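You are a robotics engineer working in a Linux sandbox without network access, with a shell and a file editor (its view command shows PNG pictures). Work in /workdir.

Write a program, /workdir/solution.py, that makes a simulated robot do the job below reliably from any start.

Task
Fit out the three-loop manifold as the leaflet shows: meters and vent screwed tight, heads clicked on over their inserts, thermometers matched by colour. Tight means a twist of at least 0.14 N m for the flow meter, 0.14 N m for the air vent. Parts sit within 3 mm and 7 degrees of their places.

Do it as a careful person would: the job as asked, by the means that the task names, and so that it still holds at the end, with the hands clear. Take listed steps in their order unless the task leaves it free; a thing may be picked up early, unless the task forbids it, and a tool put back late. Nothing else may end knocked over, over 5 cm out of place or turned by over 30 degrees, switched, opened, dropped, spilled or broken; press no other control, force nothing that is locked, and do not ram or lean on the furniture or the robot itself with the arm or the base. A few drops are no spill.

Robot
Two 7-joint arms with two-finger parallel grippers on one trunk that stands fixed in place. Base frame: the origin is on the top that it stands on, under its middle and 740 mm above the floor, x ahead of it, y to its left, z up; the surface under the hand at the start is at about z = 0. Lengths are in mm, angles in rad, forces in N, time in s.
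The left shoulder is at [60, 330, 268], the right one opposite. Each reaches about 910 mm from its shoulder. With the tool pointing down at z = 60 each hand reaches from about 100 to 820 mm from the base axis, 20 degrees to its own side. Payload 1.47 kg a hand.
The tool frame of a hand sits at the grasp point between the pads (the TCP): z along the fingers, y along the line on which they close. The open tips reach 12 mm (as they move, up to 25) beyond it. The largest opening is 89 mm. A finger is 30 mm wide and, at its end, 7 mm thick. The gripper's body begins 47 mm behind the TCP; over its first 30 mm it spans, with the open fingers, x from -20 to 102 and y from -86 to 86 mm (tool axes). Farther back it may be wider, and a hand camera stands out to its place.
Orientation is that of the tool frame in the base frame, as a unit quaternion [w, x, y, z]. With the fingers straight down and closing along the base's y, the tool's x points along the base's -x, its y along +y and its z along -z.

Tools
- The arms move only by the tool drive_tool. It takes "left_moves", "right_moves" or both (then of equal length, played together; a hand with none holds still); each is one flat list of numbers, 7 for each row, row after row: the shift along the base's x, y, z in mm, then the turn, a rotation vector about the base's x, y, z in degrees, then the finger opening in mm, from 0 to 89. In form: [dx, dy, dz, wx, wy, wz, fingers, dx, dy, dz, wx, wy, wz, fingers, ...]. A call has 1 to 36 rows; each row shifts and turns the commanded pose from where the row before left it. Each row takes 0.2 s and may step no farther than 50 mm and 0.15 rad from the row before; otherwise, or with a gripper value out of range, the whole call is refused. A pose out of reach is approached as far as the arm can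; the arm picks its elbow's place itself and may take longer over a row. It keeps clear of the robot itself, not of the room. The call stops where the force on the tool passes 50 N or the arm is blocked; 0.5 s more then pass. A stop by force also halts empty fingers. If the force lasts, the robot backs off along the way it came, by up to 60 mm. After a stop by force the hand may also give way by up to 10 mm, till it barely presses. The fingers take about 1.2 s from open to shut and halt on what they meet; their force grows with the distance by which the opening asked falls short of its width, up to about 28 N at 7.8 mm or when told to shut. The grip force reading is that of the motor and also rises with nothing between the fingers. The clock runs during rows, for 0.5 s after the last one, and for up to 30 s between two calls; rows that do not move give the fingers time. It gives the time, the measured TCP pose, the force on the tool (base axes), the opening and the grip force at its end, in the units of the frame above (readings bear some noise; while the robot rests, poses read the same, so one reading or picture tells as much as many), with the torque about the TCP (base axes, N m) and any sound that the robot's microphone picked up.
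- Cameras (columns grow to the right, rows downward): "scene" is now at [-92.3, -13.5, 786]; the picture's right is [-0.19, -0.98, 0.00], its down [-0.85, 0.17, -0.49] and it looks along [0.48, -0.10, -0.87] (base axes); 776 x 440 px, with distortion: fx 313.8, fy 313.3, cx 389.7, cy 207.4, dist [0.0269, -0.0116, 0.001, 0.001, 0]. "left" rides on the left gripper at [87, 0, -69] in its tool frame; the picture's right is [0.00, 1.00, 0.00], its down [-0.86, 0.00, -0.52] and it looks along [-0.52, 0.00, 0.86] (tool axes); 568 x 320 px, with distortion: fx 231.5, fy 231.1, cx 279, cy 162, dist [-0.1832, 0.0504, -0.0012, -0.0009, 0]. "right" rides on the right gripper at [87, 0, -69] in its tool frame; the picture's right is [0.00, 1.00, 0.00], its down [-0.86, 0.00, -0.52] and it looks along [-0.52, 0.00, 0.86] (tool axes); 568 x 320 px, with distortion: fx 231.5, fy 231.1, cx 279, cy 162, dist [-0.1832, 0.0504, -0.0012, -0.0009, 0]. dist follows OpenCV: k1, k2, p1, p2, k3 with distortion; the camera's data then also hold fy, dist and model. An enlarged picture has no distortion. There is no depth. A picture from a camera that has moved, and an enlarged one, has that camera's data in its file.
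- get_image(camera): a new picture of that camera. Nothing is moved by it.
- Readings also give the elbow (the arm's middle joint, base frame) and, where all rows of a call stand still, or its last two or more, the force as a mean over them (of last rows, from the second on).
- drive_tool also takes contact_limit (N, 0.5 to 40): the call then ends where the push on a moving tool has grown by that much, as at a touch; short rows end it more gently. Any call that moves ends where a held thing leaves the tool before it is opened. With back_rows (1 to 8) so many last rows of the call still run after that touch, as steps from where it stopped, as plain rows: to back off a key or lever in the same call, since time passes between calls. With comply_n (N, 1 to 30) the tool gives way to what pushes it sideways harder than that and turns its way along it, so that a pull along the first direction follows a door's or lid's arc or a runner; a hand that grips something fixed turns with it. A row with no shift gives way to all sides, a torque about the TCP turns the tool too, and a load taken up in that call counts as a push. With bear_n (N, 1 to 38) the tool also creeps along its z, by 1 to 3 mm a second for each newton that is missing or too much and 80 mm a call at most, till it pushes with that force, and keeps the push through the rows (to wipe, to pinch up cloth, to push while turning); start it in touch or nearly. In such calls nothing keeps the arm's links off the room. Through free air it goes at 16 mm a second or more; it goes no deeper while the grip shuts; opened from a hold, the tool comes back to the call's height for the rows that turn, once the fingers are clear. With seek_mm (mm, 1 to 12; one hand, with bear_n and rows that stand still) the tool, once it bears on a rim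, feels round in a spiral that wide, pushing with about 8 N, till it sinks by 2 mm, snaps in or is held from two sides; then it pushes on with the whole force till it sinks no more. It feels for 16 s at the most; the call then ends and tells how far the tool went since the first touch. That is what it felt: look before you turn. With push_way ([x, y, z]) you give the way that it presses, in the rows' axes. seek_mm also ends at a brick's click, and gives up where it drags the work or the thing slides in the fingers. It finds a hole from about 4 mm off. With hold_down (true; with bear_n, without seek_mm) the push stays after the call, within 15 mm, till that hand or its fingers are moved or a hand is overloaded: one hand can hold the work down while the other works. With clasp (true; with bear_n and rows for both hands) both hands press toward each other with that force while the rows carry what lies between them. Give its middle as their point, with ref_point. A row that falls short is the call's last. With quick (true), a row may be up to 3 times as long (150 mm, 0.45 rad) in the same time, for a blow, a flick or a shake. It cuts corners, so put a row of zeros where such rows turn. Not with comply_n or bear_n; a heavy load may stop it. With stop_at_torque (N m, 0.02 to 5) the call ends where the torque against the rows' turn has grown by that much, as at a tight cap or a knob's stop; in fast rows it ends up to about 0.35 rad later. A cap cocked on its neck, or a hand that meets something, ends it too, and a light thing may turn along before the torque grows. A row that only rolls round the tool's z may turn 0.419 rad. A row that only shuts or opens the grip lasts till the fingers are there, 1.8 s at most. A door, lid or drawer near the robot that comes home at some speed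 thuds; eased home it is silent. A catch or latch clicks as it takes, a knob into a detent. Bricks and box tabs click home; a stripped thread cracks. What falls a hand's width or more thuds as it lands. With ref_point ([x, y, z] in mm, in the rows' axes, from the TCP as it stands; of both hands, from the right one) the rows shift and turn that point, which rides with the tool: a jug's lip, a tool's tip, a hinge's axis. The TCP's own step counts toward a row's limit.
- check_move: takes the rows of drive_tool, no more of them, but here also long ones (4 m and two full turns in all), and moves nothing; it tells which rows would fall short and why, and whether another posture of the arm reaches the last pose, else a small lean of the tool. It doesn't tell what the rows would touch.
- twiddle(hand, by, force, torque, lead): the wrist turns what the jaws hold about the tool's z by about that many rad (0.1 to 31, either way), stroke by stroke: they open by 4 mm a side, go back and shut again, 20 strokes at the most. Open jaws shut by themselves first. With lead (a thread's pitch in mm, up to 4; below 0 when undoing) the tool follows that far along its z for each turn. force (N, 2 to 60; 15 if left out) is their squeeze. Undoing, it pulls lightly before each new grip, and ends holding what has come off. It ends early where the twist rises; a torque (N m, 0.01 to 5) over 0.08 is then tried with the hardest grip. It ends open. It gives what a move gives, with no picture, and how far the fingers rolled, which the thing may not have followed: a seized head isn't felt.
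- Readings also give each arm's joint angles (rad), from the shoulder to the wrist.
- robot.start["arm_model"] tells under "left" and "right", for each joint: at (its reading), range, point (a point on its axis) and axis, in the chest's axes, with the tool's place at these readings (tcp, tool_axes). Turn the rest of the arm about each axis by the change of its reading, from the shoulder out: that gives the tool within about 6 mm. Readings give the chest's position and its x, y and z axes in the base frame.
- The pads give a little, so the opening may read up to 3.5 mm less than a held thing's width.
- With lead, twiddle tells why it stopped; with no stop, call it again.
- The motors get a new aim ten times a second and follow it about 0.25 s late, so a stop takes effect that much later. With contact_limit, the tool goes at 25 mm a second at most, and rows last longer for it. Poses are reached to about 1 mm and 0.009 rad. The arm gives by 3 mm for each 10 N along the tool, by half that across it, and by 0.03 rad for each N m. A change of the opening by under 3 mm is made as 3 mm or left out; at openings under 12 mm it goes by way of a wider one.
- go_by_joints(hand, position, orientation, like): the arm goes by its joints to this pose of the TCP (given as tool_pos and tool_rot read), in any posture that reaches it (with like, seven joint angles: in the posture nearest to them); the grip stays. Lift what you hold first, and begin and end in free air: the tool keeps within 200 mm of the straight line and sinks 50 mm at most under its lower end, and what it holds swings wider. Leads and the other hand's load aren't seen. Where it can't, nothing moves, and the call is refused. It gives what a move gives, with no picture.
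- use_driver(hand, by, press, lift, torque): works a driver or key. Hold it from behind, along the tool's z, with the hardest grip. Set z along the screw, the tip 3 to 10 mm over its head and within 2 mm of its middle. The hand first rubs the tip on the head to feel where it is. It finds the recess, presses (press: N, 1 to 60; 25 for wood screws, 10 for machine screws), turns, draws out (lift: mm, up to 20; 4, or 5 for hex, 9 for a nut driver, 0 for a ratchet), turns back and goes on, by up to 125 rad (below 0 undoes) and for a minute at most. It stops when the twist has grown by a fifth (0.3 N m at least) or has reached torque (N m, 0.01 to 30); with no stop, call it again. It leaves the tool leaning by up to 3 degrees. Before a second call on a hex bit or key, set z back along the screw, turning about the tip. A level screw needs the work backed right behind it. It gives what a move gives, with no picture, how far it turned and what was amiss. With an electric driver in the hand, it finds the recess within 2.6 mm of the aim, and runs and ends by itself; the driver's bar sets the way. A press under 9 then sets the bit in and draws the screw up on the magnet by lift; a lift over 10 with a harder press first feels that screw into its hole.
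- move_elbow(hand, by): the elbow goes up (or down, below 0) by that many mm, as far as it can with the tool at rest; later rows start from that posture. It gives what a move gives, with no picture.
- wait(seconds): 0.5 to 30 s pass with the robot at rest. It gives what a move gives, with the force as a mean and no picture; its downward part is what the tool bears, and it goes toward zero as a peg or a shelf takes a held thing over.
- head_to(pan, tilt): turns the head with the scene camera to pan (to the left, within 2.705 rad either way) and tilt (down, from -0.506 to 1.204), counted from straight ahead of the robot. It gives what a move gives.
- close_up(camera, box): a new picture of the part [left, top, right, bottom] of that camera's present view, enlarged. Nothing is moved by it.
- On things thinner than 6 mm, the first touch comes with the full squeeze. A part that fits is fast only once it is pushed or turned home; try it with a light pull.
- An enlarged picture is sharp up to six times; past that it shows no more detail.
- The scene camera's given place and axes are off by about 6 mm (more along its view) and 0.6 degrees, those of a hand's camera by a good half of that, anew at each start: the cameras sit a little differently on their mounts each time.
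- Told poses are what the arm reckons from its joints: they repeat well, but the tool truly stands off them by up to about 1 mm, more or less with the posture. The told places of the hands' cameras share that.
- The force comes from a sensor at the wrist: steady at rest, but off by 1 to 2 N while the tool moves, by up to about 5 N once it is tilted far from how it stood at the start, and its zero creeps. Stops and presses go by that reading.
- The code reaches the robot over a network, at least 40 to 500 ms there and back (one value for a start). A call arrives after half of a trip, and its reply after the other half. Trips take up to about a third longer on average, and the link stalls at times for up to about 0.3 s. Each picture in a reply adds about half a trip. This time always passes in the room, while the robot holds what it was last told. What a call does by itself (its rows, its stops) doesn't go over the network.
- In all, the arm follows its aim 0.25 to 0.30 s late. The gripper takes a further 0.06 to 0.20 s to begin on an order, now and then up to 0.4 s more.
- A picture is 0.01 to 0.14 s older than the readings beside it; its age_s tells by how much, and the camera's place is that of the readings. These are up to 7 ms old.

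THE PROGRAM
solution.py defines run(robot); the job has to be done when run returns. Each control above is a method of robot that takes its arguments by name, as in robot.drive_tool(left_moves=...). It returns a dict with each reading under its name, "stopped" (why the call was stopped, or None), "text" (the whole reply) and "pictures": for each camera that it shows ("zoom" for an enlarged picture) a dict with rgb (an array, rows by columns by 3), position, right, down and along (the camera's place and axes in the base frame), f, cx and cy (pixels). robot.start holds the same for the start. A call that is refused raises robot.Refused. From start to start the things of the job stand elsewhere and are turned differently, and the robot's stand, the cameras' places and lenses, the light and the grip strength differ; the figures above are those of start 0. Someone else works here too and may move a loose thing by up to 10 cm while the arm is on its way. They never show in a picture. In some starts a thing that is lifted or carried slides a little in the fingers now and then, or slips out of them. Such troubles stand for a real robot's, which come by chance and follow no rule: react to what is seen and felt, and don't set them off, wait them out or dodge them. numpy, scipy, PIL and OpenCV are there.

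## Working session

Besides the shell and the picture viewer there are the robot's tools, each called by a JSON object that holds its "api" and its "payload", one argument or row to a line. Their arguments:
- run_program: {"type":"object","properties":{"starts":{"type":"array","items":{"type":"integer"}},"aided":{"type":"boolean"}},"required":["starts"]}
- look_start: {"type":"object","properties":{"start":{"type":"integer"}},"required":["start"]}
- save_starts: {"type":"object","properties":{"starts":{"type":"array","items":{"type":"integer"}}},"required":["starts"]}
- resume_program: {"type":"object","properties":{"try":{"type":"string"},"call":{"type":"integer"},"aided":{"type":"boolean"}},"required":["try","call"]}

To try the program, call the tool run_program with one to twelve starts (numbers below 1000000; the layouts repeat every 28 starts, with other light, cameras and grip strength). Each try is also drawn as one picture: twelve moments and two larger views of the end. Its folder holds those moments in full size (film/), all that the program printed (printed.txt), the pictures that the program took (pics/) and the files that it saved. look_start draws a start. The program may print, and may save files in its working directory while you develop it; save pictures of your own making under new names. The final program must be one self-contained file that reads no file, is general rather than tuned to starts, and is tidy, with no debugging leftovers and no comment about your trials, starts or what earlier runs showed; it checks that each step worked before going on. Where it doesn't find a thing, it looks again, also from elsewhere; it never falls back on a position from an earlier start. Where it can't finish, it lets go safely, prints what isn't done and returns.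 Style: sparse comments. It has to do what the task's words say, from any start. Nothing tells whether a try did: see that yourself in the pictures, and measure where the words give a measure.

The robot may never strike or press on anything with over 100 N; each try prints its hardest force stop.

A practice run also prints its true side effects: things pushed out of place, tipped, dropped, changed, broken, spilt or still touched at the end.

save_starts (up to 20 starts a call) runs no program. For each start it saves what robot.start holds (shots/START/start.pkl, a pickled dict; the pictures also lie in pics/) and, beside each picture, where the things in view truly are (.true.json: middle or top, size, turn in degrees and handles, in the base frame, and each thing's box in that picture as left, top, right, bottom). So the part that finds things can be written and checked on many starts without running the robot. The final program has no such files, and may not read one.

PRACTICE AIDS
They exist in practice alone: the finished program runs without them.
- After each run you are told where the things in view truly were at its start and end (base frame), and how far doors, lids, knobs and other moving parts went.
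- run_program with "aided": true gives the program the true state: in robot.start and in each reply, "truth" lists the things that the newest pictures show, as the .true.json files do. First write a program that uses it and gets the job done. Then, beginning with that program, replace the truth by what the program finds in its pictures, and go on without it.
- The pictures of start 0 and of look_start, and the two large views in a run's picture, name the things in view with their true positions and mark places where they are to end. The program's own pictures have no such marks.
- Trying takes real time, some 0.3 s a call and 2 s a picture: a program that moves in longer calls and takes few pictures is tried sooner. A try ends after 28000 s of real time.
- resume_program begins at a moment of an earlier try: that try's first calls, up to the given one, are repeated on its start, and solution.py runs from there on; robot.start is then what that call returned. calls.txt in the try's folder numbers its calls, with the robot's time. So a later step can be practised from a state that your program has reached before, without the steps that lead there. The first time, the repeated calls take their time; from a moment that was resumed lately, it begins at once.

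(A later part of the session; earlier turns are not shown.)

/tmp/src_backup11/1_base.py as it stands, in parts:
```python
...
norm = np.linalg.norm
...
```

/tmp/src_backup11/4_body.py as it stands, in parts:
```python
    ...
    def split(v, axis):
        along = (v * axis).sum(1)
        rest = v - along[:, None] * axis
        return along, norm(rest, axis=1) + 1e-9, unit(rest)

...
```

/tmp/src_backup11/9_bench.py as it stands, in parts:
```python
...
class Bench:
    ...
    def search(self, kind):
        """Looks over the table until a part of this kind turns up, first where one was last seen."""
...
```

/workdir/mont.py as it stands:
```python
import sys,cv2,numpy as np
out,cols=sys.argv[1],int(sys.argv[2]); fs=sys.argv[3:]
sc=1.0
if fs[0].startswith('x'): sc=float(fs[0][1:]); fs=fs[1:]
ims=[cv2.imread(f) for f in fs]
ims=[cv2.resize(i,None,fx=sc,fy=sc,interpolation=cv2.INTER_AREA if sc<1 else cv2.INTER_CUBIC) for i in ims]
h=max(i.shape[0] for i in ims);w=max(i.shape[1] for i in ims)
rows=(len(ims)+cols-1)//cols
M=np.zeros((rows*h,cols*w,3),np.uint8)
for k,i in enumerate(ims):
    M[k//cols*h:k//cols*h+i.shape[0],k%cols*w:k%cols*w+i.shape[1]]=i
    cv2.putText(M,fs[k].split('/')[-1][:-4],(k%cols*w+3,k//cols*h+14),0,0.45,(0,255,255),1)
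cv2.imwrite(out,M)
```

```bash
cd /workdir && sed -n 150,381p src/5_motion.py
```

```text
            while path[0]:
                path.insert(0, before[path[0]])
            legs = list(zip(path, path[1:]))
            blocked = [leg for leg in legs if not is_open(*leg)]
            if not blocked:
                yield list(stops[path])
            for leg in blocked or [max(legs, key=lambda leg: lengths[leg])]:
                lengths[leg] = 0

    def rows_along(self, q, most=999):
        """Rows that lead the tool the way it takes through these close-set postures; slower with a part."""
        p, R = link_frames(self.hand, q)[7]
        turns = Rotation.from_matrix(R)
        steps = np.maximum(norm(np.diff(p, axis=0), axis=1) / 42, (turns[1:] * turns[:-1].inv()).magnitude() / 0.125)
        way = np.concatenate([[0], np.cumsum(steps + 1e-9)]) * (1.8 if self.hold else 1)
        count = min(int(way[-1]) + 1, most)
        marks = np.interp(np.linspace(0, way[-1], count + 1), way, np.arange(len(way))).round().astype(int)
        twists = (turns[marks[1:]] * turns[marks[:-1]].inv()).as_rotvec(degrees=True)
        return np.hstack([np.diff(p[marks], axis=0), twists, np.full((count, 1), self.opening)]).ravel().tolist()

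    def can_follow(self, route):
        legs = zip(route, route[1:])
        return self.can_drive([value for leg in legs
                               for value in self.rows_along(np.linspace(*leg, 400), 36 // (len(route) - 1))])

    def has_tool_at(self, q):
        p, R = link_frames(self.hand, q)[7]
        return norm(self.pose[0] - p) < 8 and norm(rotvec(self.pose[1] @ R.T)) < 0.04

    def is_in(self, q, play=60):
        """Whether the tool and all links are about where this posture has them."""
        here, there = arm_balls(self.hand, [self.joints, q])[0]
        return self.has_tool_at(q) and norm(here - there, axis=1).max() < play

    def will_do(self, q, play):
        """Whether the arm is in this posture, or else in a like one with enough room."""
        centres, radii = arm_balls(self.hand, [self.joints, q])
        around = self.obstacles() + self.other.shapes(self.other.joints) + [LOOSE_LAYER]
        room, planned = clearance(around, centres[:, 3:], radii[3:], 30)
        return self.is_in(q) or (self.is_in(q, play) and room > min(planned - 3, BERTH / 2))

    def swing(self, q):
        """Goes to a posture close by, by the joints."""
        p, R = link_frames(self.hand, q)[7]
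        x, y, z, w = Rotation.from_matrix(R).as_quat().tolist()
        with suppress(Trouble):
            self.link.call("go_by_joints", hand=self.hand, position=p.tolist(), orientation=[w, x, y, z],
                           like=q.tolist())
        return self.is_in(q)

    def follow(self, a, b):
        """Leads the tool from where one posture has it to the next; tells whether the arm is in that posture."""
        rows = self.rows_along(np.vstack([self.joints, np.linspace(a, b, 400)]))
        for k in range(0, len(rows), 36 * 7):
            stopped = self.drive(rows[k:k + 36 * 7])["stopped"]
            if stopped:
                raise Trouble(f"the {self.hand} arm did not get there: {stopped}")
        if self.has_tool_at(b) and np.abs(self.joints - b).max() > 0.2 and self.is_free(self.joints, b):
            self.swing(b)
        return self.will_do(b, 130)

    def lead_along(self, routes):
        """Leads the tool along the first route that it can follow; tells whether the arm kept to it."""
        for route in filter(self.can_follow, routes):
            self.trail += route[:-1]
            marks = subdivided(route, vec(1.4, *[np.inf] * 6))
            return all(map(self.follow, marks, marks[1:]))
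        return False

    def step_along(self, routes):
        """Takes the first route by the joints, in short steps; tells whether the arm kept to it."""
        return any(all(map(self.swing, subdivided(route, 0.4)[1:])) for route in islice(routes, 1))

    def travel(self, goal):
        """Goes to a posture by a route that is free and that the arm can follow."""
        self.withdraw()
        for attempt in range(2):
            if self.lead_along(islice(self.routes(goal), 3)):
                return
            if strain(goal) > 2 or self.step_along(self.routes(goal)) or self.will_do(goal, np.inf):
                break
            with suppress(Trouble):
                self.link.call("move_elbow", hand=self.hand, by=300)
        if not self.will_do(goal, np.inf):
            raise Trouble(f"the {self.hand} arm has no free way")

    def park(self):
        if not self.is_parked:
            self.travel(self.rest)

    def go(self, q):
        self.other.park()
        self.travel(q)

    def hover(self, stand):
        """Goes to the place from which the hand comes straight down to a stand, leaning from its base if need be."""
        self.missed.append(stand)
        level = unit(np.cross(stand.R[:, 1], Z))
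        outward = level * np.sign(level @ (stand.p - self.shoulder))
        for lean in (0 * outward, 0.2 * outward, 0.4 * outward):
            q, _ = self.posture(stand.p + stand.rise * (way_up(stand.R) + lean), stand.R, near=stand.q, pull=2.0)
            if q is None:
                break
            self.go(q)
            if self.can_drive(self.rows_to(stand.p, stand.R)):
                self.missed.pop()
                self.above, self.lean = self.pose[0][2], lean
                return
        raise Trouble(f"the {self.hand} arm cannot come down at {stand.p.round()}")

    def doubt(self, p, R):
        """The cost of a tool pose for being like those that the arm has failed to get to."""
        return 2 * sum(norm(stand.p - p) < 40 and norm(rotvec(stand.R @ R.T)) < 0.45 for stand in self.missed) ** 2

    def withdraw(self):
        """Rises to the height at which the hand last hovered."""
        if self.above is not None:
            p, R = self.pose
            if p[2] < self.above - 3:
                way = way_up(R) + self.lean
                stopped = self.glide(p + way * (self.above - p[2]) / way[2], step=10, contact_limit=15)
                if stopped:
                    raise Trouble(f"the {self.hand} hand did not get up: {stopped.split(';')[0]}")
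            self.above, self.lean = None, np.zeros(3)

    def rows_to(self, p, R=None, step=30.0):
        here, now = self.pose
        twist = np.zeros(3) if R is None else rotvec(R @ now.T)
        count = int(np.ceil(np.clip(max(norm(p - here) / step, norm(twist) / 0.12), 1, 36)))
        return [*((p - here) / count).tolist(), *np.degrees(twist / count).tolist(), float(self.opening)] * count

    def drive(self, rows, **options):
        return self.link.call("drive_tool", **{self.hand + "_moves": rows}, **options)

    def can_drive(self, rows):
        with suppress(Trouble):
            return "every row is in reach" in self.link.call("check_move", **{self.hand + "_moves": rows})["text"]
        return False

    def glide(self, p, R=None, step=30.0, **options):
        """Moves the tool straight; tells why it was stopped, if it was."""
        return self.drive(self.rows_to(p, R, step), **options)["stopped"]

    def push(self, depth, force):
        """Pushes straight down, giving way sideways, until it bears with that force."""
        return self.drive(self.rows_to(self.pose[0] - depth * Z, step=1.5), contact_limit=force, comply_n=1.5)

    def press(self, force, depth):
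        """Presses down step by step, easing sideways, until it bears with the force or has sunk so deep.

        It lets up again, and tells whether something snapped in.
        """
        start, idle, shift, snapped = self.pose[0], self.force, np.zeros(3), False
        while shift[2] > -50 and start[2] - self.pose[0][2] < depth:
            load = self.force - idle
            if load[2] > (0.6 * force if snapped else force):
                break
            step = vec(*np.clip(0.27 * load + 0.6 * (start - self.pose[0]), -1.8, 1.8)[:2], -2)
            reply = self.drive(self.rows_to(self.pose[0] + step))
            shift += step
            snapped |= "snap" in reply["text"]
            if reply["stopped"]:
                return snapped
        self.glide(2 * self.pose[0] - start - shift, step=8)
        return snapped

    def grip(self, opening):
        if abs(opening - self.opening) > 1:
            self.opening = opening
            self.drive([0.0] * 6 + [float(opening)])
        return self.gap

    def view(self, point, half_height):
        """An enlarged picture round a point, so many mm up and down from it."""
        p, R = self.pose
        seen = (point - p) @ R - LENS
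        depth = max(seen @ GAZE, 30)
        frame = self.link.robot.start["pictures"][self.hand]
        size = vec(*frame["rgb"].shape[1::-1])
        slope = vec(seen[1], seen @ np.cross(GAZE, Y)) / depth
        middle = vec(frame["cx"], frame["cy"]) + frame["f"] * slope * (1 - 0.17 * min(slope @ slope, 1))
        half = size * min(frame["f"] * half_height / depth / size[1], 0.5)
        middle = np.clip(middle, half, size - half)
        reply = self.link.call("close_up", camera=self.hand, box=[*(middle - half).tolist(), *(middle + half).tolist()])
        fingers = [shape.moved(p, R) for shape in finger_shapes(self.gap)]
        return View(next(iter(reply["pictures"].values())), self.hand, self.gain, self.mount, fingers)

    def aim(self, point, reach, slants, bearings=range(-135, 181, 45), away=()):
        """Puts the camera so far from a point, looking at it with one of the slants from the vertical.

        bearings are the choices for the side that the camera's top faces, from the outward direction;
        both are in degrees. The place keeps apart from the eyes given as away.
        """
        outward = np.arctan2(*(point - self.shoulder)[1::-1])
        marks = point + grid((-14, 0, 14), (-14, 0, 14), [6])
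        walls = [shape for shape in self.obstacles() + TRUNK if shape.distance(point[None])[0] > 3]
        balls = hand_balls(WIDEST)
        choices = []
        for rank, slant in enumerate(rad(slants)):
            for bearing in rad(bearings):
                R = spin(2, outward + bearing + np.pi) @ DOWN @ spin(1, np.arctan2(-GAZE[0], GAZE[2]) - slant)
                eye = point - R @ GAZE * reach
                p = eye - R @ LENS
                is_clear = clearance(walls, carried(balls, p, R), balls[:, 3], BERTH) == BERTH
                if is_clear and all(norm(eye - other) > 0.33 * reach for other in away):
                    q, cost = self.posture(p, R, pull=0.15)
                    if q is not None:
                        choices.append((cost + 0.8 * rank + 5 * hidden(walls, marks, eye, 0, 8, reach).mean(), q))
            if choices and min(cost for cost, _ in choices) < 2.0 + 0.8 * rank:
                break
        for _, q in sorted(choices, key=lambda choice: choice[0])[:3]:
            try:
                return self.go(q)
            except Trouble:
                continue
        raise Trouble(f"the {self.hand} camera cannot be aimed at {point.round()}")


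class Link:
    """The line to the robot; keeps the latest readings."""

    def __init__(self, robot):
        self.robot, self.state = robot, robot.start

    def call(self, name, **arguments):
        try:
            reply = getattr(self.robot, name)(**arguments)
        except self.robot.Refused as refusal:
            raise Trouble(f"{name} was refused: {refusal}") from None
        if "left_tool_pos" in reply:
            self.state = reply
        return reply
```

```bash
cd /workdir && cat > solution.py <<'EOF'
import numpy as np
def run(robot):
    def show(tag):
        r = robot.close_up(camera='left', box=[170, 100, 400, 300])
        T = [t for t in r.get('truth', []) if t['name'] == 'flow meter' and abs(t['centre'][0] - 336) < 60 and abs(t['centre'][1] - 169) < 60]
        print(tag, T)
        r = robot.get_image(camera='left')
        T = [t for t in r.get('truth', []) if t['name'] == 'flow meter' and abs(t['centre'][0] - 336) < 60 and abs(t['centre'][1] - 169) < 60]
        print(tag, T)
    s = robot.start
    print(s['left_tool_pos'], s['left_tool_rot'], s['left_finger_gap'], s['left_ft_force'], s['left_torque'])
    show('before')
    r = robot.drive_tool(left_moves=[0, 0, 0, 0, 0, 0, 31.0])
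    print(r['text'][:600])
    show('opened 31')
    r = robot.drive_tool(left_moves=[0, 0, 0, 0, 0, 0, 36.5])
    show('opened 36')
    r = robot.drive_tool(left_moves=[0, 0, 10, 0, 0, 0, 36.5] * 2, contact_limit=15)
    show('up 20')
EOF
```

```text
(no output)
```

{"api": "resume_program", "payload": {
  "try": "045_start599",
  "call": 110,
  "aided": true
}}

```text
start 599: the program ran to its end; ended at 192 s after 11 calls; force stops 0; side effects: none; picture: runs/046_start599/film.png
truly, at the start (base frame, mm): valve insert middle [268.0, 385.0, 15.0], turned 70.0 degrees; valve insert middle [259.0, 452.0, 27.0], turned -89.0 degrees; valve insert middle [407.0, 432.0, 15.0], turned 51.0 degrees; blue thermometer middle [142.0, 485.0, 20.0], turned -87.0 degrees; red thermometer middle [292.0, 589.0, 18.0], turned -16.0 degrees; actuator head middle [378.0, -399.0, 20.0], turned 176.0 degrees; flow meter middle [160.0, -110.0, 14.0], turned 49.0 degrees; actuator head middle [262.0, -354.0, 20.0], turned 2.0 degrees; flow meter middle [314.0, -181.0, 14.0], turned -30.0 degrees; actuator head middle [188.0, -237.0, 20.0], turned 90.0 degrees; flow meter middle [332.0, -120.0, 45.0], turned -89.0 degrees; air vent middle [396.0, -282.0, 16.0], turned -158.0 degrees; manifold leaflet middle [638.0, 157.0, 133.0], turned -95.0 degrees; meter holder middle [304.0, -120.0, 12.0], turned -89.0 degrees
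truly, at the end (base frame, mm): valve insert middle [407.0, 432.0, 15.0], turned 51.0 degrees; actuator head middle [378.0, -399.0, 20.0], turned 176.0 degrees; flow meter middle [160.0, -110.0, 14.0], turned 49.0 degrees; actuator head middle [262.0, -354.0, 20.0], turned 2.0 degrees; flow meter middle [309.0, 137.0, 33.0], turned -84.0 degrees; actuator head middle [188.0, -237.0, 20.0], turned 90.0 degrees; flow meter middle [332.0, -120.0, 45.0], turned -89.0 degrees; air vent middle [396.0, -282.0, 16.0], turned -158.0 degrees; manifold leaflet middle [638.0, 157.0, 133.0], turned -95.0 degrees; meter holder middle [304.0, -120.0, 12.0], turned -89.0 degrees
[356.5, 181.7, 116.2] [0.147, 0.793, 0.212, -0.552] 27.5 [-1.6, 0.1, -1.6] [-0.08, 0.06, 0.11]
before [{'name': 'flow meter', 'centre': [339.0, 172.0, 122.0], 'size': [28.0, 28.0, 62.0], 'yaw': 60.0, 'tilt': 8, 'foot_top_z': [88.0, 155.0]}]
before [{'name': 'flow meter', 'centre': [339.0, 171.0, 122.0], 'size': [28.0, 28.0, 62.0], 'yaw': 60.0, 'tilt': 8, 'foot_top_z': [89.0, 155.0]}]
t: 187.6
left_tool_pos: [356.5, 181.6, 116.3]
left_tool_rot: [0.148, 0.793, 0.212, -0.552]
left_ft_force: [-1.6, 0.2, -1.2]
left_mean force: [-1.6, 0.22, -1.28]
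left_torque: [-0.09, 0.06, 0.12]
left_finger_gap: 30.4
left_grip_force: 0.0
left_joint angles: [0.134, 0.534, -0.093, 1.953, 0.571, 1.798, 0.314]
left_elbow: [253.2, 309.0, 494.1]
right_tool_pos: [39.8, -730.6, 357.9]
right_tool_rot: [-0.002, -0.707, 0.708, 0.001]
right_ft_force: [0.3, -0.3, 0.1]
right_mean force: [0.32, -0.31, 0.12]
right_torque: [0.04, 0.07, -0.01]
right_finger_gap: 88.8
right_grip_force: 0.0
right_joint angles: [-1.
opened 31 [{'name': 'flow meter', 'centre': [309.0, 137.0, 33.0], 'size': [28.0, 28.0, 62.0], 'yaw': -84.0, 'tilt': 68, 'foot_top_z': [8.0, 57.0]}]
opened 31 [{'name': 'flow meter', 'centre': [309.0, 137.0, 33.0], 'size': [28.0, 28.0, 62.0], 'yaw': -84.0, 'tilt': 68, 'foot_top_z': [8.0, 57.0]}]
opened 36 [{'name': 'flow meter', 'centre': [309.0, 137.0, 33.0], 'size': [28.0, 28.0, 62.0], 'yaw': -84.0, 'tilt': 68, 'foot_top_z': [8.0, 57.0]}]
opened 36 [{'name': 'flow meter', 'centre': [309.0, 137.0, 33.0], 'size': [28.0, 28.0, 62.0], 'yaw': -84.0, 'tilt': 68, 'foot_top_z': [8.0, 57.0]}]
up 20 [{'name': 'flow meter', 'centre': [309.0, 137.0, 33.0], 'size': [28.0, 28.0, 62.0], 'yaw': -84.0, 'tilt': 68, 'foot_top_z': [8.0, 57.0]}]
up 20 [{'name': 'flow meter', 'centre': [309.0, 137.0, 33.0], 'size': [28.0, 28.0, 62.0], 'yaw': -84.0, 'tilt': 68, 'foot_top_z': [8.0, 57.0]}]
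```

```bash
cd /workdir && cp /tmp/final_v3.py solution.py; ls runs/046_start599/pics | head -30; python3 mont.py /tmp/m.png 2 $(ls runs/046_start599/pics/*.png | head -4)
```

```text
138_zoom.json
138_zoom.png
139_left.json
139_left.png
141_zoom.json
141_zoom.png
142_left.json
142_left.png
144_zoom.json
144_zoom.png
145_left.json
145_left.png
147_zoom.json
147_zoom.png
148_left.json
148_left.png
```

View /tmp/m.png

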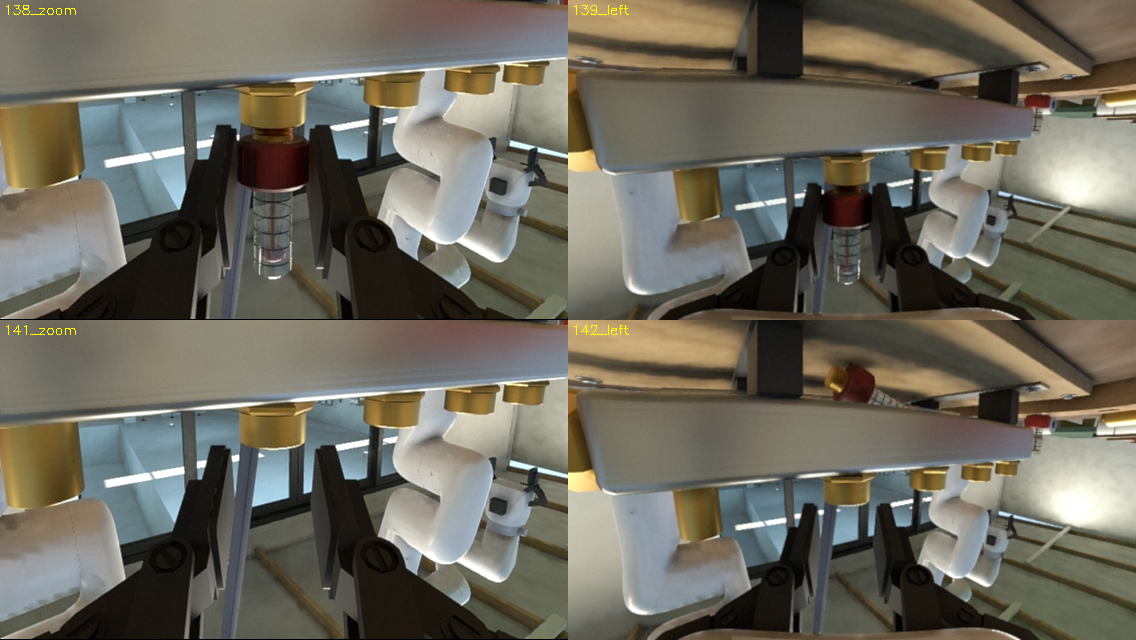

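```bash
cd /workdir && cat dev/entries.py; python3 dev/entries.py 031 032 034 035 037 040 041 | grep -i "lost\|depth"; cat dev/logs.py; grep -n "def fit_edges" -A62 src/3_view.py
```

```text
import glob,re,sys,numpy as np,collections
rows=[]
for f in sorted(sum([glob.glob(f'/workdir/runs/{a}*/log.txt') for a in sys.argv[1:]],[])):
    L=open(f).read().split('\n')
    for i,l in enumerate(L):
        if ' ENTER ' not in l: continue
        mouth=eval(re.search(r'\[.*\]',l)[0])
        h=next((x for x in L[i-1:i-4:-1] if ' HOLD ' in x),'')
        if not h: continue
        kind=re.search(r'HOLD (.*?) sup',h)[1]; tt=re.findall(r'Ttilt (\d+)',h); sup=eval(re.search(r'sup (\[.*?\])',h)[1])
        j=next((k for k in range(i+1,min(i+30,len(L))) if re.search(r'LET_GO| ENTER | HOLD |!!',L[k])),None)
        if j is None: continue
        seek=any('seek_mm' in x for x in L[i:j]); gap=re.findall(r' gap ([\d.]+)',' '.join(L[i:j]))
        if 'LET_GO' not in L[j]: rows.append((kind,None,seek,'retry',tt[-1:],f.split('/')[3],i,gap[-1],max(sup))); continue
        foot=eval(re.search(r'\[.*\]',L[j])[0])
        nx=next((x for x in L[j:] if re.search(r'= feel|!!',x)),'')
        out='LOST' if 'not in its port' in nx else nx.split()[-1] if '= feel' in nx else nx[-30:]
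        rows.append((kind,round(mouth[2]-foot[2],1),seek,out,tt[-1:],f.split('/')[3],i,gap[-1],max(sup)))
for kind in sorted({r[0] for r in rows}):
    R=[r for r in rows if r[0]==kind]; d=np.array([r[1] for r in R if r[1] is not None])
    print(kind,len(R),'depth pct',np.percentile(d,[0,2,5,10,25,50,75,95,100]).round(1))
    lim=np.median(d)-1.6
    for r in sorted(R,key=lambda r:r[1] if r[1] is not None else -99):
        if r[1] is None or r[1]<lim or r[3]=='LOST' or r[2] or (r[4] and int(r[4][0])>4): print('    ',r[1:])
actuator head 185 depth pct [-3.2  0.7  1.9  4.   5.5  6.4  7.4  8.8 10.5]
air vent 77 depth pct [1.7 2.3 2.6 3.  4.7 5.3 5.9 6.4 6.8]
     (2.9, False, 'LOST', ['12'], '040_start205', 277, '31.2', 0.54)
     (3.0, False, 'LOST', ['3'], '032_start18', 241, '31.2', 0.42)
blue thermometer 60 depth pct [ 9.7  9.9 10.3 11.  11.4 19.7 20.2 20.5 20.6]
flow meter 227 depth pct [1.6 2.2 2.6 3.2 4.8 5.6 6.  6.6 7.8]
     (1.8, False, 'LOST', ['7'], '040_start177', 68, '27.5', 0.48)
red thermometer 60 depth pct [10.5 10.7 11.  11.4 15.  20.1 20.4 20.6 21.6]
valve insert 192 depth pct [ 5.1  6.   7.1  7.6  8.9  9.6 10.6 13.  13.9]
import sys; sys.path.insert(0,'/workdir/dev')
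from util import *
exec(load_src('9'))
KINDS=(METER, VENT, INSERT, HEAD, RED_DIAL, BLUE_DIAL); NAMES={k.name:k for k in KINDS}
def mkview(d):
    p,R=d['told']; v=View(dict(position=p,right=R[:,0],down=R[:,1],along=R[:,2],f=d['f'],cx=d['centre'][0],cy=d['centre'][1],rgb=cv2.imdecode(d['jpg'],1)),d['camera'],d['gain'],np.zeros(6),[Shape(*s) for s in d['blinds']])
    v.eye,v.R,v.truth=d['eye'],d['R'],d['truth']; return v
def dump(run,name):
    return pickle.load(open(glob.glob(f'/workdir/runs/{run}/dump/{name}*.pkl')[0],'rb'))
def mkpart(t): return Part(NAMES[t[0]],*t[1:])
class FakeRobot:
    def __init__(s,state): s.start=state
def mkfitter(d):
    f=Fitter(FakeRobot(d['state'])); b=f.bench
    b.manifold,b.clutter,b.holders=([Shape(*s) for s in d[k]] for k in ('manifold','clutter','holders'))
    b.parts=[mkpart(t) for t in d['parts']]; b.overview=mkview(d['overview'])
    b.ports=[Port(NAMES[n],m,p and mkpart(p),done) for n,m,p,done in d['ports']]
    ys=[s.centre[1] for s in b.holders+b.manifold+TRUNK]+[p.middle[1] for p in b.parts]; b.span=d.get('span') or (min(ys)+40,max(ys)-40)
    return f,min(b.parts,key=lambda p:norm(p.p-d['part'][1]))
142:def fit_edges(body, views, pose_of, x, sigma, spans, blinds=(), step=1.5, slack=0.4):
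143-    """Moves the parameters x until the body's edges lie on colour steps in all views.
144-
145-    pose_of(x) places the body. The start of x is also its prior, with deviations sigma. Each view
146-    may be off sideways by about slack, and blur may make the body look a little larger or smaller.
147-    """
148-    size = len(x)
149-    prior = np.concatenate([x, np.zeros(2 * len(views) + 1)])
150-    sigma = np.concatenate([sigma, np.full(2 * len(views), slack), [0.3]])
151-    state = prior.copy()
152-    result = Fit(x, 0.0)
153-    for span in spans:
154-        p, R = pose_of(state[:size])
155-        poses = [pose_of(state[:size] + 1e-3 * sigma[k] * np.eye(size)[k]) for k in range(size)]
156-        tracks = []
157-        for k, view in enumerate(views):
158-            local, tangents, inward, colours = body.outline((view.eye - p) @ R, step)
159-            points = p + local @ R.T
160-            uv = view.project(points)
161-            keep = view.shows(uv, 3)
162-            keep[keep] = ~hidden(view.blinds, points[keep], view.eye, 1.0, 0.5, norm(view.eye - p), 60)
163-            keep[keep] = ~hidden(blinds, points[keep], view.eye, -0.5)
164-            if keep.sum() < 6:
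165-                continue
166-            local, points, uv = local[keep], points[keep], uv[keep]
167-            normals = unit(view.project(points + 0.1 * tangents[keep] @ R.T) - uv)[:, ::-1] * vec(1, -1)
168-            own_side = view.project(points + 0.1 * inward[keep] @ R.T) - uv
169-            normals *= np.where((normals * own_side).sum(1) > 0, -1, 1)[:, None]
170-            scale = view.scale(points.mean(0))
171-            J = np.zeros((len(uv), len(state)))
172-            for j, (pj, Rj) in enumerate(poses):
173-                moved = view.project(pj + local @ Rj.T) - uv
174-                J[:, j] = (moved * normals).sum(1) / (scale * 1e-3 * sigma[j])
175-            J[:, size + 2 * k:size + 2 * k + 2] = normals
176-            J[:, -1] = 1 / scale
177-            uv = uv + scale * state[size + 2 * k:size + 2 * k + 2] + state[-1] * normals
178-            places, strength = edge_candidates(view, uv, normals, colours[keep], max(span * scale, 2.5))
179-            tracks.append((J, places / scale, strength, max(0.25, 0.7 / scale)))
180-        if not tracks:
181-            break
182-        delta = np.zeros(len(state))
183-        for width in np.geomspace(span / 2, span / 6, 6):
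184-            H = np.diag(sigma ** -2.0)
185-            g = (prior - state) / sigma ** 2
186-            support = []
187-            for J, places, strength, grain in tracks:
188-                miss = places - (J @ delta)[:, None]
189-                weight = strength * np.exp(-0.5 * (miss / max(width, grain)) ** 2)
190-                share = weight / (weight.sum(1, keepdims=True) + 0.15)
191-                trust = 0.25 / (grain ** 2 + 0.1 * width ** 2)
192-                H += trust * (J.T * share.sum(1)) @ J
193-                g += trust * J.T @ (share * places).sum(1)
194-                support.append((strength * np.exp(-0.5 * (miss / (1.6 * grain)) ** 2)).max(1))
195-            delta = np.linalg.solve(H, g)
196-        state += delta
197-        result = Fit(state[:size].copy(), np.concatenate(support).mean())
198-    return result
```

```bash
cd /workdir && for a in "040_start205 277" "032_start18 241" "040_start177 68"; do set -- $a; echo == $1; sed -n "$(( $2 - 6 )),$(( $2 + 8 ))p" runs/$1/log.txt | cut -c1-250; done
```

```text
== 040_start205
 891.7 #336     TRAVEL  l [352.0, -313.0, 205.0] dev 0.13 dt 11.3
 894.2 #338     drive l [-1.2, -1.0, -39.4, -0.1, 0.2, 0.0] {'contact_limit': 5} -> [350.0, -314.3, 164.9] gap 31.2 F [-0.3, 1.8, 0.4] 
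 894.2 #339 HOLD air vent sup [0.33, 0.34, 0.34, 0.49, 0.34, 0.34, 0.35] dfoot [-8.8, -4.8, -0.9] dang 11.7 before err [0.3, 0.3, 0.3] Ttilt 0 after err [-3.1, -1.5, -1.3] Ttilt 0 tilt 11.9 hold_339_25
 894.2 #339 HOVER left [351.0, -314.0, 139.0] tilt 50
 899.2 #342     TRAVEL  l [351.0, -315.0, 212.0] dev 0.03 dt 5.0
 901.8 #344     drive l [0.0, 0.3, -41.1, 0.1, 0.3, -0.0] {'contact_limit': 5} -> [351.3, -314.0, 169.9] gap 31.2 F [0.1, 1.1, 0.2] 
 901.8 #345 HOLD air vent sup [0.54, 0.45, 0.45, 0.51, 0.45, 0.4, 0.43] dfoot [0.0, 0.0, 0.0] dang 0.0 before err [-2.7, -1.3, -2.1] Ttilt 12 after err [-2.7, -1.3, -2.1] Ttilt 12 tilt 0.3 hold_345_26
 901.8 #345 ENTER [336.2, -322.7, 94.5]
 903.3 #346     drive l [-0.2, -0.4, -3.3, 0.1, -0.3, 0.0]  -> [351.3, -314.3, 167.4] gap 31.2 F [-0.3, 1.0, 0.2] 
 907.4 #347     drive l [0.0, 0.0, -31.5, 0.0, 0.0, 0.0] {'contact_limit': 3} -> [351.2, -314.4, 141.8] gap 31.2 F [-0.6, 1.2, 1.5] ['stopped in row 17 (left hand): the force on the tool changed by as much as was asked; the commanded pose now l']
 909.0 #348     drive l [0.0, 0.0, -9.0, 0.0, 0.0, 0.0] {'contact_limit': 7, 'comply_n': 1.5} -> [351.2, -314.3, 141.8] gap 31.2 F [-1.0, 0.8, 1.7] ['stopped in row 5 (left hand): the force on the tool changed by as much as was asked; the commanded p
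 909.0 #348 LET_GO foot [336.5, -322.7, 91.6]
 910.1 #349     drive l [0.0, 0.0, 0.0, 0.0, 0.0, 0.0]  -> [351.2, -314.3, 141.7] gap 40.8 F [-0.5, 1.0, 1.1] 
 913.8 #350     drive l [-0.1, 0.2, 70.0, 0.0, 0.0, 0.0] {'contact_limit': 15} -> [350.8, -314.3, 212.0] gap 40.8 F [-0.1, 0.8, 1.4] 
 913.8 #350 FASTEN air vent
== 032_start18
 748.2 #295     drive r [0.0, 0.0, 80.1, 0.0, 0.0, 0.0] {'contact_limit': 15} -> [374.0, -405.3, 113.0] gap 31.2 F [0.0, 0.1, -0.6] 
 748.2 #295 SET_IN [336.7, -322.4, 94.5]
 748.2 #296 HOLD air vent sup [0.5, 0.5, 0.49, 0.48, 0.27, 0.26, 0.25] n 89 dfoot [0.0, 0.0, 0.0] dang 0.0 before err [-0.1, 0.1, -0.6] Ttilt 93 after err [-0.1, 0.1, -0.6] Ttilt 93 tilt 90.4 hold_296_20
 748.2 #296 HOVER right [341.0, -339.0, 128.0] tilt 62
 756.6 #299     TRAVEL  r [342.0, -339.0, 198.0] dev 0.07 dt 8.4
 759.1 #301     drive r [-0.4, -0.2, -37.7, -0.2, -0.3, 0.0] {'contact_limit': 5} -> [341.0, -339.4, 160.1] gap 31.2 F [0.1, 0.2, -0.3] 
 759.1 #302 HOLD air vent sup [0.42, 0.31, 0.41, 0.37, 0.17, 0.09, 0.07, 0.08, 0.07, 0.04, 0.05, 0.05, 0.06, 0.06, 0.05, 0.06] n 89 dfoot [0.0, 0.0, 0.0] dang 0.0 before err [-0.5, 1.7, 0.7] Ttilt 3 after err [-0.5, 1.7, 0.7] Ttilt 3 tilt 0.3 hold_30
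 759.1 #302 ENTER [336.7, -322.4, 94.5]
 760.8 #303     drive r [0.2, -0.2, -4.3, 0.2, 0.2, 0.0]  -> [341.2, -340.1, 155.3] gap 31.2 F [0.1, 0.3, -0.7] 
 764.7 #304     drive r [0.0, 0.0, -31.5, 0.0, 0.0, 0.0] {'contact_limit': 3} -> [340.9, -339.1, 131.0] gap 31.2 F [0.1, 1.0, 0.1] ['stopped in row 15 (right hand): the force on the tool changed by as much as was asked; the commanded pose now ']
 766.0 #305     drive r [0.0, 0.0, -9.0, 0.0, 0.0, 0.0] {'contact_limit': 7, 'comply_n': 1.5} -> [341.0, -339.2, 130.8] gap 31.2 F [-0.4, 0.6, 0.7] ['stopped in row 3 (right hand): the force on the tool changed by as much as was asked; the commanded 
 766.0 #305 LET_GO foot [336.2, -322.0, 91.5]
 767.3 #306     drive r [0.0, 0.0, 0.0, 0.0, 0.0, 0.0]  -> [341.0, -339.2, 130.8] gap 40.8 F [0.1, 0.2, 0.7] 
 770.7 #307     drive r [0.1, 0.0, 66.7, 0.0, 0.0, 0.0] {'contact_limit': 15} -> [341.2, -339.0, 197.8] gap 40.8 F [0.2, 0.3, 0.5] 
 770.7 #307 FASTEN air vent
== 040_start177
 186.8 #114     TRAVEL  r [347.0, -109.0, 184.0] dev 0.01 dt 18.0
 189.2 #116     drive r [0.0, 0.0, -37.8, -0.1, -0.1, -0.0] {'contact_limit': 5} -> [347.4, -109.3, 146.2] gap 27.5 F [0.3, -0.5, -0.4] 
 189.2 #117 HOLD flow meter sup [0.51, 0.34, 0.59, 0.4, 0.3, 0.29, 0.25] dfoot [-1.9, -3.1, 2.0] dang 6.8 before err [0.6, 0.1, -0.9] Ttilt 1 after err [0.5, 0.1, 0.8] Ttilt 1 tilt 6.9 hold_117_5
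 189.2 #117 HOVER right [359.0, -124.0, 115.0] tilt 46
 195.9 #120     TRAVEL  r [359.0, -123.0, 185.0] dev 0.09 dt 6.7
 198.3 #122     drive r [0.2, -0.6, -38.4, 0.2, -0.1, -0.0] {'contact_limit': 5} -> [359.9, -123.8, 147.5] gap 27.5 F [0.3, -0.4, -0.4] 
 198.3 #123 HOLD flow meter sup [0.43, 0.36, 0.48, 0.44, 0.31, 0.22, 0.23, 0.21, 0.17, 0.21, 0.18, 0.17, 0.16, 0.17, 0.19, 0.16] dfoot [0.0, 0.0, 0.0] dang 0.0 before err [0.2, -0.0, 0.1] Ttilt 7 after err [0.2, -0.0, 0.1] Ttilt 7 tilt 0.4 hold_123_6
 198.3 #123 ENTER [335.6, -129.8, 94.5]
 199.9 #124     drive r [-0.6, 0.2, -4.7, -0.3, 0.3, -0.0]  -> [359.0, -123.8, 142.6] gap 27.5 F [0.3, -0.5, -0.5] 
 203.7 #125     drive r [0.0, 0.0, -31.5, 0.0, 0.0, 0.0] {'contact_limit': 3} -> [358.5, -123.7, 118.8] gap 27.5 F [-0.4, -0.3, -0.3] ['stopped in row 15 (right hand): the force on the tool changed by as much as was asked; the commanded pose now ']
 204.9 #126     drive r [0.0, 0.0, -9.0, 0.0, 0.0, 0.0] {'contact_limit': 7, 'comply_n': 1.5} -> [358.7, -123.6, 118.8] gap 27.5 F [-0.4, -0.2, 0.4] ['stopped in row 3 (right hand): the force on the tool changed by as much as was asked; the commanded
 204.9 #126 LET_GO foot [334.8, -129.9, 92.7]
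 206.0 #127     drive r [0.0, 0.0, 0.0, 0.0, 0.0, 0.0]  -> [358.7, -123.6, 118.7] gap 36.5 F [0.2, -0.4, -0.1] 
 209.4 #128     drive r [-0.0, 0.1, 66.5, 0.0, 0.0, 0.0] {'contact_limit': 15} -> [358.6, -123.8, 185.5] gap 36.5 F [0.3, -0.3, -0.1] 
 209.4 #128 FASTEN flow meter
```

```bash
cd /workdir && cat > dev/holds.py <<'EOF'
import glob,re,sys,numpy as np
n=0; rows=[]
for f in sorted(sum([glob.glob(f'/workdir/runs/{a}*/log.txt') for a in sys.argv[1:]],[])):
    for l in open(f):
        m=re.search(r'HOLD (.*?) sup (\[.*?\]).* dfoot (\[.*?\]) dang (\S+) before err (\[.*?\]) Ttilt (\d+) after err (\[.*?\]) Ttilt (\d+) tilt (\S+) (\S+)',l)
        if not m: continue
        n+=1
        kind,sup,df,da,be,tt,ae,_,tilt,name=m.groups()
        sup,df,be,ae=(np.array(eval(x)) for x in (sup,df,be,ae)); da,tt,tilt=float(da),float(tt),float(tilt)
        nb,na=np.linalg.norm(be),np.linalg.norm(ae)
        if da>0 or np.abs(df).max()>0 or abs(tt-tilt)>4.5 or na>3:
            print(f"{f.split('/')[3]:13s} {name:12s} {kind[:9]:9s} sup0 {sup[0]:.2f} max {sup.max():.2f}@{sup.argmax():2d} dfoot {np.linalg.norm(df):4.1f} dang {da:4.1f} err {nb:4.1f}->{na:4.1f} true {tt:3.0f} bel {tilt:5.1f}", 'BAD'*(abs(tt-tilt)>4.5 or na>3))
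print(n)
EOF
python3 dev/holds.py 031 032 034 035 037 040 041 > /tmp/holds.txt; wc -l /tmp/holds.txt; tail -1 /tmp/holds.txt; grep -c BAD /tmp/holds.txt; grep BAD /tmp/holds.txt | head -90
```

```text
0 /tmp/holds.txt
0Traceback (most recent call last):
  File "/workdir/dev/holds.py", line 12, in <module>
    print(f"{f.split('/')[3]:13s} {name:12s} {kind[:9]:9s} sup0 {sup[0]:.2f} max {sup.max():.2f}@{sup.argmax():2d} dfoot {np.linalg.norm(df):4.1f} dang {da:4.1f} err {nb:4.1f}->{na:4.1f} true {tt:3.0f} bel {tilt:5.1f}", 'BAD'*(abs(tt-tilt)>4.5 or na>3))
                                                                                                                                                                                                                            ~~~~~^^~~~~~~~~~~~~~~~~~~~~~~~~~
TypeError: can't multiply sequence by non-int of type 'numpy.bool'
```

```bash
cd /workdir && grep -n "fit_hold" -A14 dev/harness.py | head -60; ls runs/040_start205/dump | head -40 | tr '\n' ' '; ls dev; sed -n 100,141p src/3_view.py
```

```text
54:_fo = fit_hold
55:def fit_hold(hold, view, p, R):
56-    global fit_edges
57-    fe = fit_edges; fits = []
58-    def spy(*a, **k): f = fe(*a, **k); fits.append(f); return f
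59-    fit_edges = spy
60-    try: new = _fo(hold, view, p, R)
61-    finally: fit_edges = fe
62-    m = lambda h: h.part_at(p, R)[0] + h.part_at(p, R)[1][:, 2] * h.kind.body.length / 2
63-    L('HOLD', hold.kind.name, 'sup', _r([f.support for f in fits], 2), 'dfoot', _r(new.part_at(p, R)[0] - hold.part_at(p, R)[0]), 'dang', _r(np.degrees(angle_of(new.R[2], hold.R[2]))), 'before', _true(hold.kind.name, m(hold)), 'after', _true(hold.kind.name, m(new)), 'tilt', _r(np.degrees(angle_of(new.part_at(p, R)[1][:, 2], Z))),
64-      _dump('hold', view=_vw(view), p=p, R=R, hold=(hold.kind.name, hold.p, hold.R, hold.width), new=(new.p, new.R)))
65-    return new
66-def _wrap(cls, name, show):
67-    f = getattr(cls, name)
68-    def g(self, *a, **k):
69-        L(name.upper(), show(self, *a, **k))
find_142_6.pkl find_178_10.pkl find_234_14.pkl find_282_18.pkl find_320_22.pkl find_369_27.pkl find_375_28.pkl find_428_32.pkl find_494_36.pkl find_501_37.pkl find_544_41.pkl find_610_45.pkl find_640_50.pkl find_719_54.pkl find_738_56.pkl find_794_60.pkl find_845_64.pkl find_851_65.pkl find_86_0.pkl find_86_1.pkl find_911_69.pkl find_949_73.pkl find_94_2.pkl hold_105_4.pkl hold_114_5.pkl hold_152_9.pkl hold_197_12.pkl hold_206_13.pkl hold_245_16.pkl hold_253_17.pkl hold_332_24.pkl hold_339_25.pkl hold_345_26.pkl hold_386_30.pkl hold_392_31.pkl hold_439_34.pkl hold_445_35.pkl hold_519_40.pkl hold_565_43.pkl hold_575_44.pkl base0.py
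build.py
calib.py
col0.py
collect.py
data.py
dbg.py
dims.py
ed.py
entries.py
evalcarry.py
evalclutter.py
evaldumps.py
evalfind.py
evalhold.py
evalover.py
evalplan.py
evalports.py
evalstuck.py
exp0.py
find0.py
fitman.py
fitman2.py
harness.py
holds.py
kin0.py
label.py
labels.pkl
logs.py
mk.sh
monte.py
over.py
plotcarry.py
ringt.py
selfcol.py
show.py
showhold.py
slips.py
sum.py
top.py
tri.py
util.py
    size = np.sqrt(xx + yy) + 1e-6
    weight = view.shows(uv, 1) / (size * (size + 0.15))
    x, y = np.meshgrid(*[grain * np.arange(-half, half + 1)] * 2, indexing="ij")
    outer, inner, flat = (np.exp(-0.5 * ((np.hypot(x, y) - r) / 0.3) ** 2) for r in (*radii, np.mean(radii)))
    edges, angle = outer / outer.sum() + inner / inner.sum(), 2 * np.arctan2(y, x)
    score = (correlate((xx - yy) * weight, edges * np.cos(angle)) + correlate(2 * xy * weight, edges * np.sin(angle))
             - correlate((xx + yy) * weight, flat / flat.sum()))
    i, j = np.add(np.unravel_index(score[1:-1, 1:-1].argmax(), np.subtract(score.shape, 2)), 1)
    offset = vec(i + summit(*score[i - 1:i + 2, j]), j + summit(*score[i, j - 1:j + 2])) + half - count
    return centre + grain * vec(*offset, 0), score[i, j]


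def edge_candidates(view, uv, normals, colours, span):
    """Colour steps within span pixels along each normal: their places and strengths."""
    pitch = max(0.6, span / 14)
    offsets = pitch * np.arange(-int(span / pitch) - 2, int(span / pitch) + 3)
    line = uv[:, None] + normals[:, None] * offsets[:, None]
    across = normals[:, None, ::-1] * vec(1, -1) * max(1.0, pitch)
    soft = cv2.GaussianBlur(view.image, (0, 0), max(0.7, 0.6 * pitch))
    profile = sum(sample(soft, line + k * across) for k in (-1, 0, 1)) / 3
    step = norm(profile[:, 2:] - profile[:, :-2], axis=2)
    left, mid, right = step[:, :-2], step[:, 1:-1], step[:, 2:]
    peak = (mid >= left) & (mid > right)
    places = offsets[2:-2] + pitch * np.where(peak, summit(left, mid, right), 0)
    mid = mid / (profile[:, 2:-2].mean(2) + 25)
    match = np.zeros(mid.shape)
    reach = normals[:, None] * max(2.0, 1.3 * pitch)
    for colour in np.unique(colours):
        own = colours == colour
        inner = sample(view.maps[colour], line[own, 2:-2] - reach[own])
        outer = sample(view.maps[colour], line[own, 2:-2] + reach[own])
        match[own] = inner * (1 - 0.55 * outer)
    strength = peak * mid ** 2 / (mid ** 2 + 0.09 ** 2) * (0.2 + 0.8 * match)
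    return places, strength * view.shows(line[:, 2:-2], 1)


@dataclass
class Fit:
    x: np.ndarray
    support: float
```

```bash
cd /workdir && sed -i "s/'BAD'\*(abs(tt-tilt)>4.5 or na>3)/'BAD'*int(abs(tt-tilt)>4.5 or na>3)/" dev/holds.py && python3 dev/holds.py 031 032 034 035 037 040 041 > /tmp/holds.txt; wc -l /tmp/holds.txt; tail -1 /tmp/holds.txt; grep -c BAD /tmp/holds.txt; grep BAD /tmp/holds.txt | head -90; cat dev/evalhold.py
```

```text
202 /tmp/holds.txt
1817
34
031_start24   hold_404_24  air vent  sup0 0.45 max 0.49@ 2 dfoot  2.4 dang  2.1 err  2.9-> 3.7 true  90 bel  87.8 BAD
032_start10   hold_770_68  actuator  sup0 0.72 max 0.73@ 5 dfoot  0.0 dang  0.0 err  3.0-> 3.0 true   1 bel   0.2 BAD
032_start10   hold_896_79  red therm sup0 0.30 max 0.45@ 9 dfoot  3.0 dang  5.5 err  1.7-> 0.6 true  50 bel  55.3 BAD
032_start19   hold_559_42  actuator  sup0 0.52 max 0.64@ 6 dfoot  2.0 dang  0.5 err  2.2-> 3.9 true  90 bel  89.0 BAD
032_start19   hold_568_43  actuator  sup0 0.56 max 0.71@ 3 dfoot  3.5 dang  3.5 err  3.4-> 4.2 true   1 bel   3.5 BAD
032_start5    hold_399_31  valve ins sup0 0.45 max 0.56@ 2 dfoot  1.3 dang  8.8 err  1.4-> 1.3 true  90 bel  98.6 BAD
032_start5    hold_409_32  valve ins sup0 0.37 max 0.41@ 3 dfoot  0.0 dang  0.0 err  1.2-> 1.2 true   9 bel   0.2 BAD
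032_start9    hold_852_75  actuator  sup0 0.59 max 0.70@ 3 dfoot  9.8 dang 11.8 err  2.4-> 3.6 true   4 bel  11.5 BAD
032_start9    hold_858_76  actuator  sup0 0.68 max 0.72@ 1 dfoot  0.0 dang  0.0 err  3.7-> 3.7 true   8 bel   0.2 BAD
034_start29   hold_293_19  air vent  sup0 0.46 max 0.56@ 6 dfoot  4.1 dang  4.9 err  0.7-> 1.5 true  90 bel  85.3 BAD
034_start30   hold_162_10  flow mete sup0 0.54 max 0.55@ 1 dfoot  0.0 dang  0.0 err  2.1-> 2.1 true  96 bel  90.0 BAD
034_start38   hold_943_84  red therm sup0 0.46 max 0.46@ 0 dfoot  2.2 dang  4.6 err  0.2-> 0.7 true  50 bel  55.0 BAD
034_start38   hold_948_85  red therm sup0 0.42 max 0.43@ 2 dfoot  0.0 dang  0.0 err  0.3-> 0.3 true   5 bel   0.2 BAD
034_start39   hold_609_48  actuator  sup0 0.50 max 0.60@ 6 dfoot  8.2 dang  8.2 err  1.0-> 3.9 true   0 bel   8.5 BAD
034_start39   hold_615_49  actuator  sup0 0.48 max 0.48@ 0 dfoot  1.6 dang  1.9 err  4.2-> 3.5 true   8 bel   1.7 BAD
035_start36   hold_819_154 valve ins sup0 0.42 max 0.53@ 2 dfoot  2.5 dang  0.2 err  1.4-> 3.4 true   0 bel   0.3 BAD
035_start36   hold_826_155 valve ins sup0 0.42 max 0.42@ 0 dfoot  0.0 dang  0.0 err  3.3-> 3.3 true   0 bel   0.2 BAD
035_start42   hold_693_62  valve ins sup0 0.34 max 0.61@ 2 dfoot  2.4 dang 14.0 err  0.6-> 4.6 true 179 bel 170.7 BAD
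035_start43   hold_133_8   flow mete sup0 0.45 max 0.53@ 3 dfoot  3.4 dang  8.9 err  0.7-> 1.4 true  90 bel  81.4 BAD
035_start45   hold_169_9   flow mete sup0 0.51 max 0.52@ 1 dfoot  0.0 dang  0.0 err  3.0-> 3.0 true   1 bel   0.1 BAD
035_start45   hold_320_20  air vent  sup0 0.22 max 0.47@ 4 dfoot  4.1 dang 26.7 err  6.3-> 4.4 true 112 bel 114.8 BAD
035_start54   hold_553_43  actuator  sup0 0.53 max 0.53@ 0 dfoot  2.2 dang  2.2 err  4.3-> 3.2 true  87 bel  87.2 BAD
037_start49   hold_211_14  flow mete sup0 0.48 max 0.48@ 0 dfoot  0.0 dang  0.0 err  2.3-> 2.3 true  82 bel  89.1 BAD
037_start72   hold_552_38  actuator  sup0 0.38 max 0.49@ 6 dfoot  0.7 dang  6.4 err  0.6-> 2.0 true  90 bel  96.2 BAD
037_start92   hold_157_10  flow mete sup0 0.60 max 0.72@ 3 dfoot  1.5 dang  4.6 err  0.6-> 1.8 true 100 bel 104.6 BAD
040_start121  hold_743_54  actuator  sup0 0.66 max 0.75@ 3 dfoot  9.3 dang  9.5 err  0.5-> 4.8 true   1 bel   9.2 BAD
040_start121  hold_749_55  actuator  sup0 0.74 max 0.74@ 0 dfoot  0.0 dang  0.0 err  5.1-> 5.1 true  10 bel   0.4 BAD
040_start177  hold_117_5   flow mete sup0 0.51 max 0.59@ 2 dfoot  4.1 dang  6.8 err  1.1-> 0.9 true   1 bel   6.9 BAD
040_start177  hold_123_6   flow mete sup0 0.43 max 0.48@ 2 dfoot  0.0 dang  0.0 err  0.2-> 0.2 true   7 bel   0.4 BAD
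040_start205  hold_339_25  air vent  sup0 0.33 max 0.49@ 3 dfoot 10.1 dang 11.7 err  0.5-> 3.7 true   0 bel  11.9 BAD
040_start205  hold_345_26  air vent  sup0 0.54 max 0.54@ 0 dfoot  0.0 dang  0.0 err  3.7-> 3.7 true  12 bel   0.3 BAD
040_start233  hold_909_83  actuator  sup0 0.78 max 0.78@ 0 dfoot  0.0 dang  0.0 err  3.0-> 3.0 true   1 bel   0.1 BAD
041_start345  hold_118_5   flow mete sup0 0.19 max 0.42@ 5 dfoot  7.6 dang  0.3 err  8.5-> 1.6 true   5 bel   0.3 BAD
041_start345  hold_124_6   flow mete sup0 0.28 max 0.31@ 2 dfoot  0.0 dang  0.0 err  1.5-> 1.5 true   5 bel   0.3 BAD
exec(open('/workdir/dev/logs.py').read())
import re
from multiprocessing import Pool
def one(f):
    d=pickle.load(open(f,'rb')); v=mkview(d['view']); k=NAMES[d['hold'][0]]
    h=Hold(k,*d['hold'][1:]); p,R=d['p'],d['R']
    fits=[]; fe=fit_edges
    def spy(*a,**kw): r=fe(*a,**kw); fits.append(r); return r
    globals()['fit_edges']=spy
    t0=time.process_time()
    try: new=fit_hold(h,v,p,R)
    finally: globals()['fit_edges']=fe
    m=lambda h:h.part_at(p,R)[0]+h.part_at(p,R)[1][:,2]*k.body.length/2
    T=[t for t in v.truth if t['name']==k.name]
    if not T: return None
    t=min(T,key=lambda t:norm(m(h)-t['centre']))
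    return f,k.name,norm(m(h)-t['centre']),norm(m(new)-t['centre']) if new else -1,[round(x.support,2) for x in fits],time.process_time()-t0
fs=sorted(sum([glob.glob(f'/workdir/runs/{a}*/dump/hold*') for a in sys.argv[1:]],[]))
with Pool(2) as P: res=[r for r in P.map(one,fs) if r]
print(len(res),'mean t',np.mean([r[5] for r in res]))
for r in res:
    if r[2]>2.2 or r[3]>2.2 or r[3]<0 or max(r[4])<0.35: print(r[0][14:].replace('/dump',''),r[1],f'{r[2]:.1f} -> {r[3]:.1f}',r[4][0],max(r[4][:7]),max(r[4]))
```

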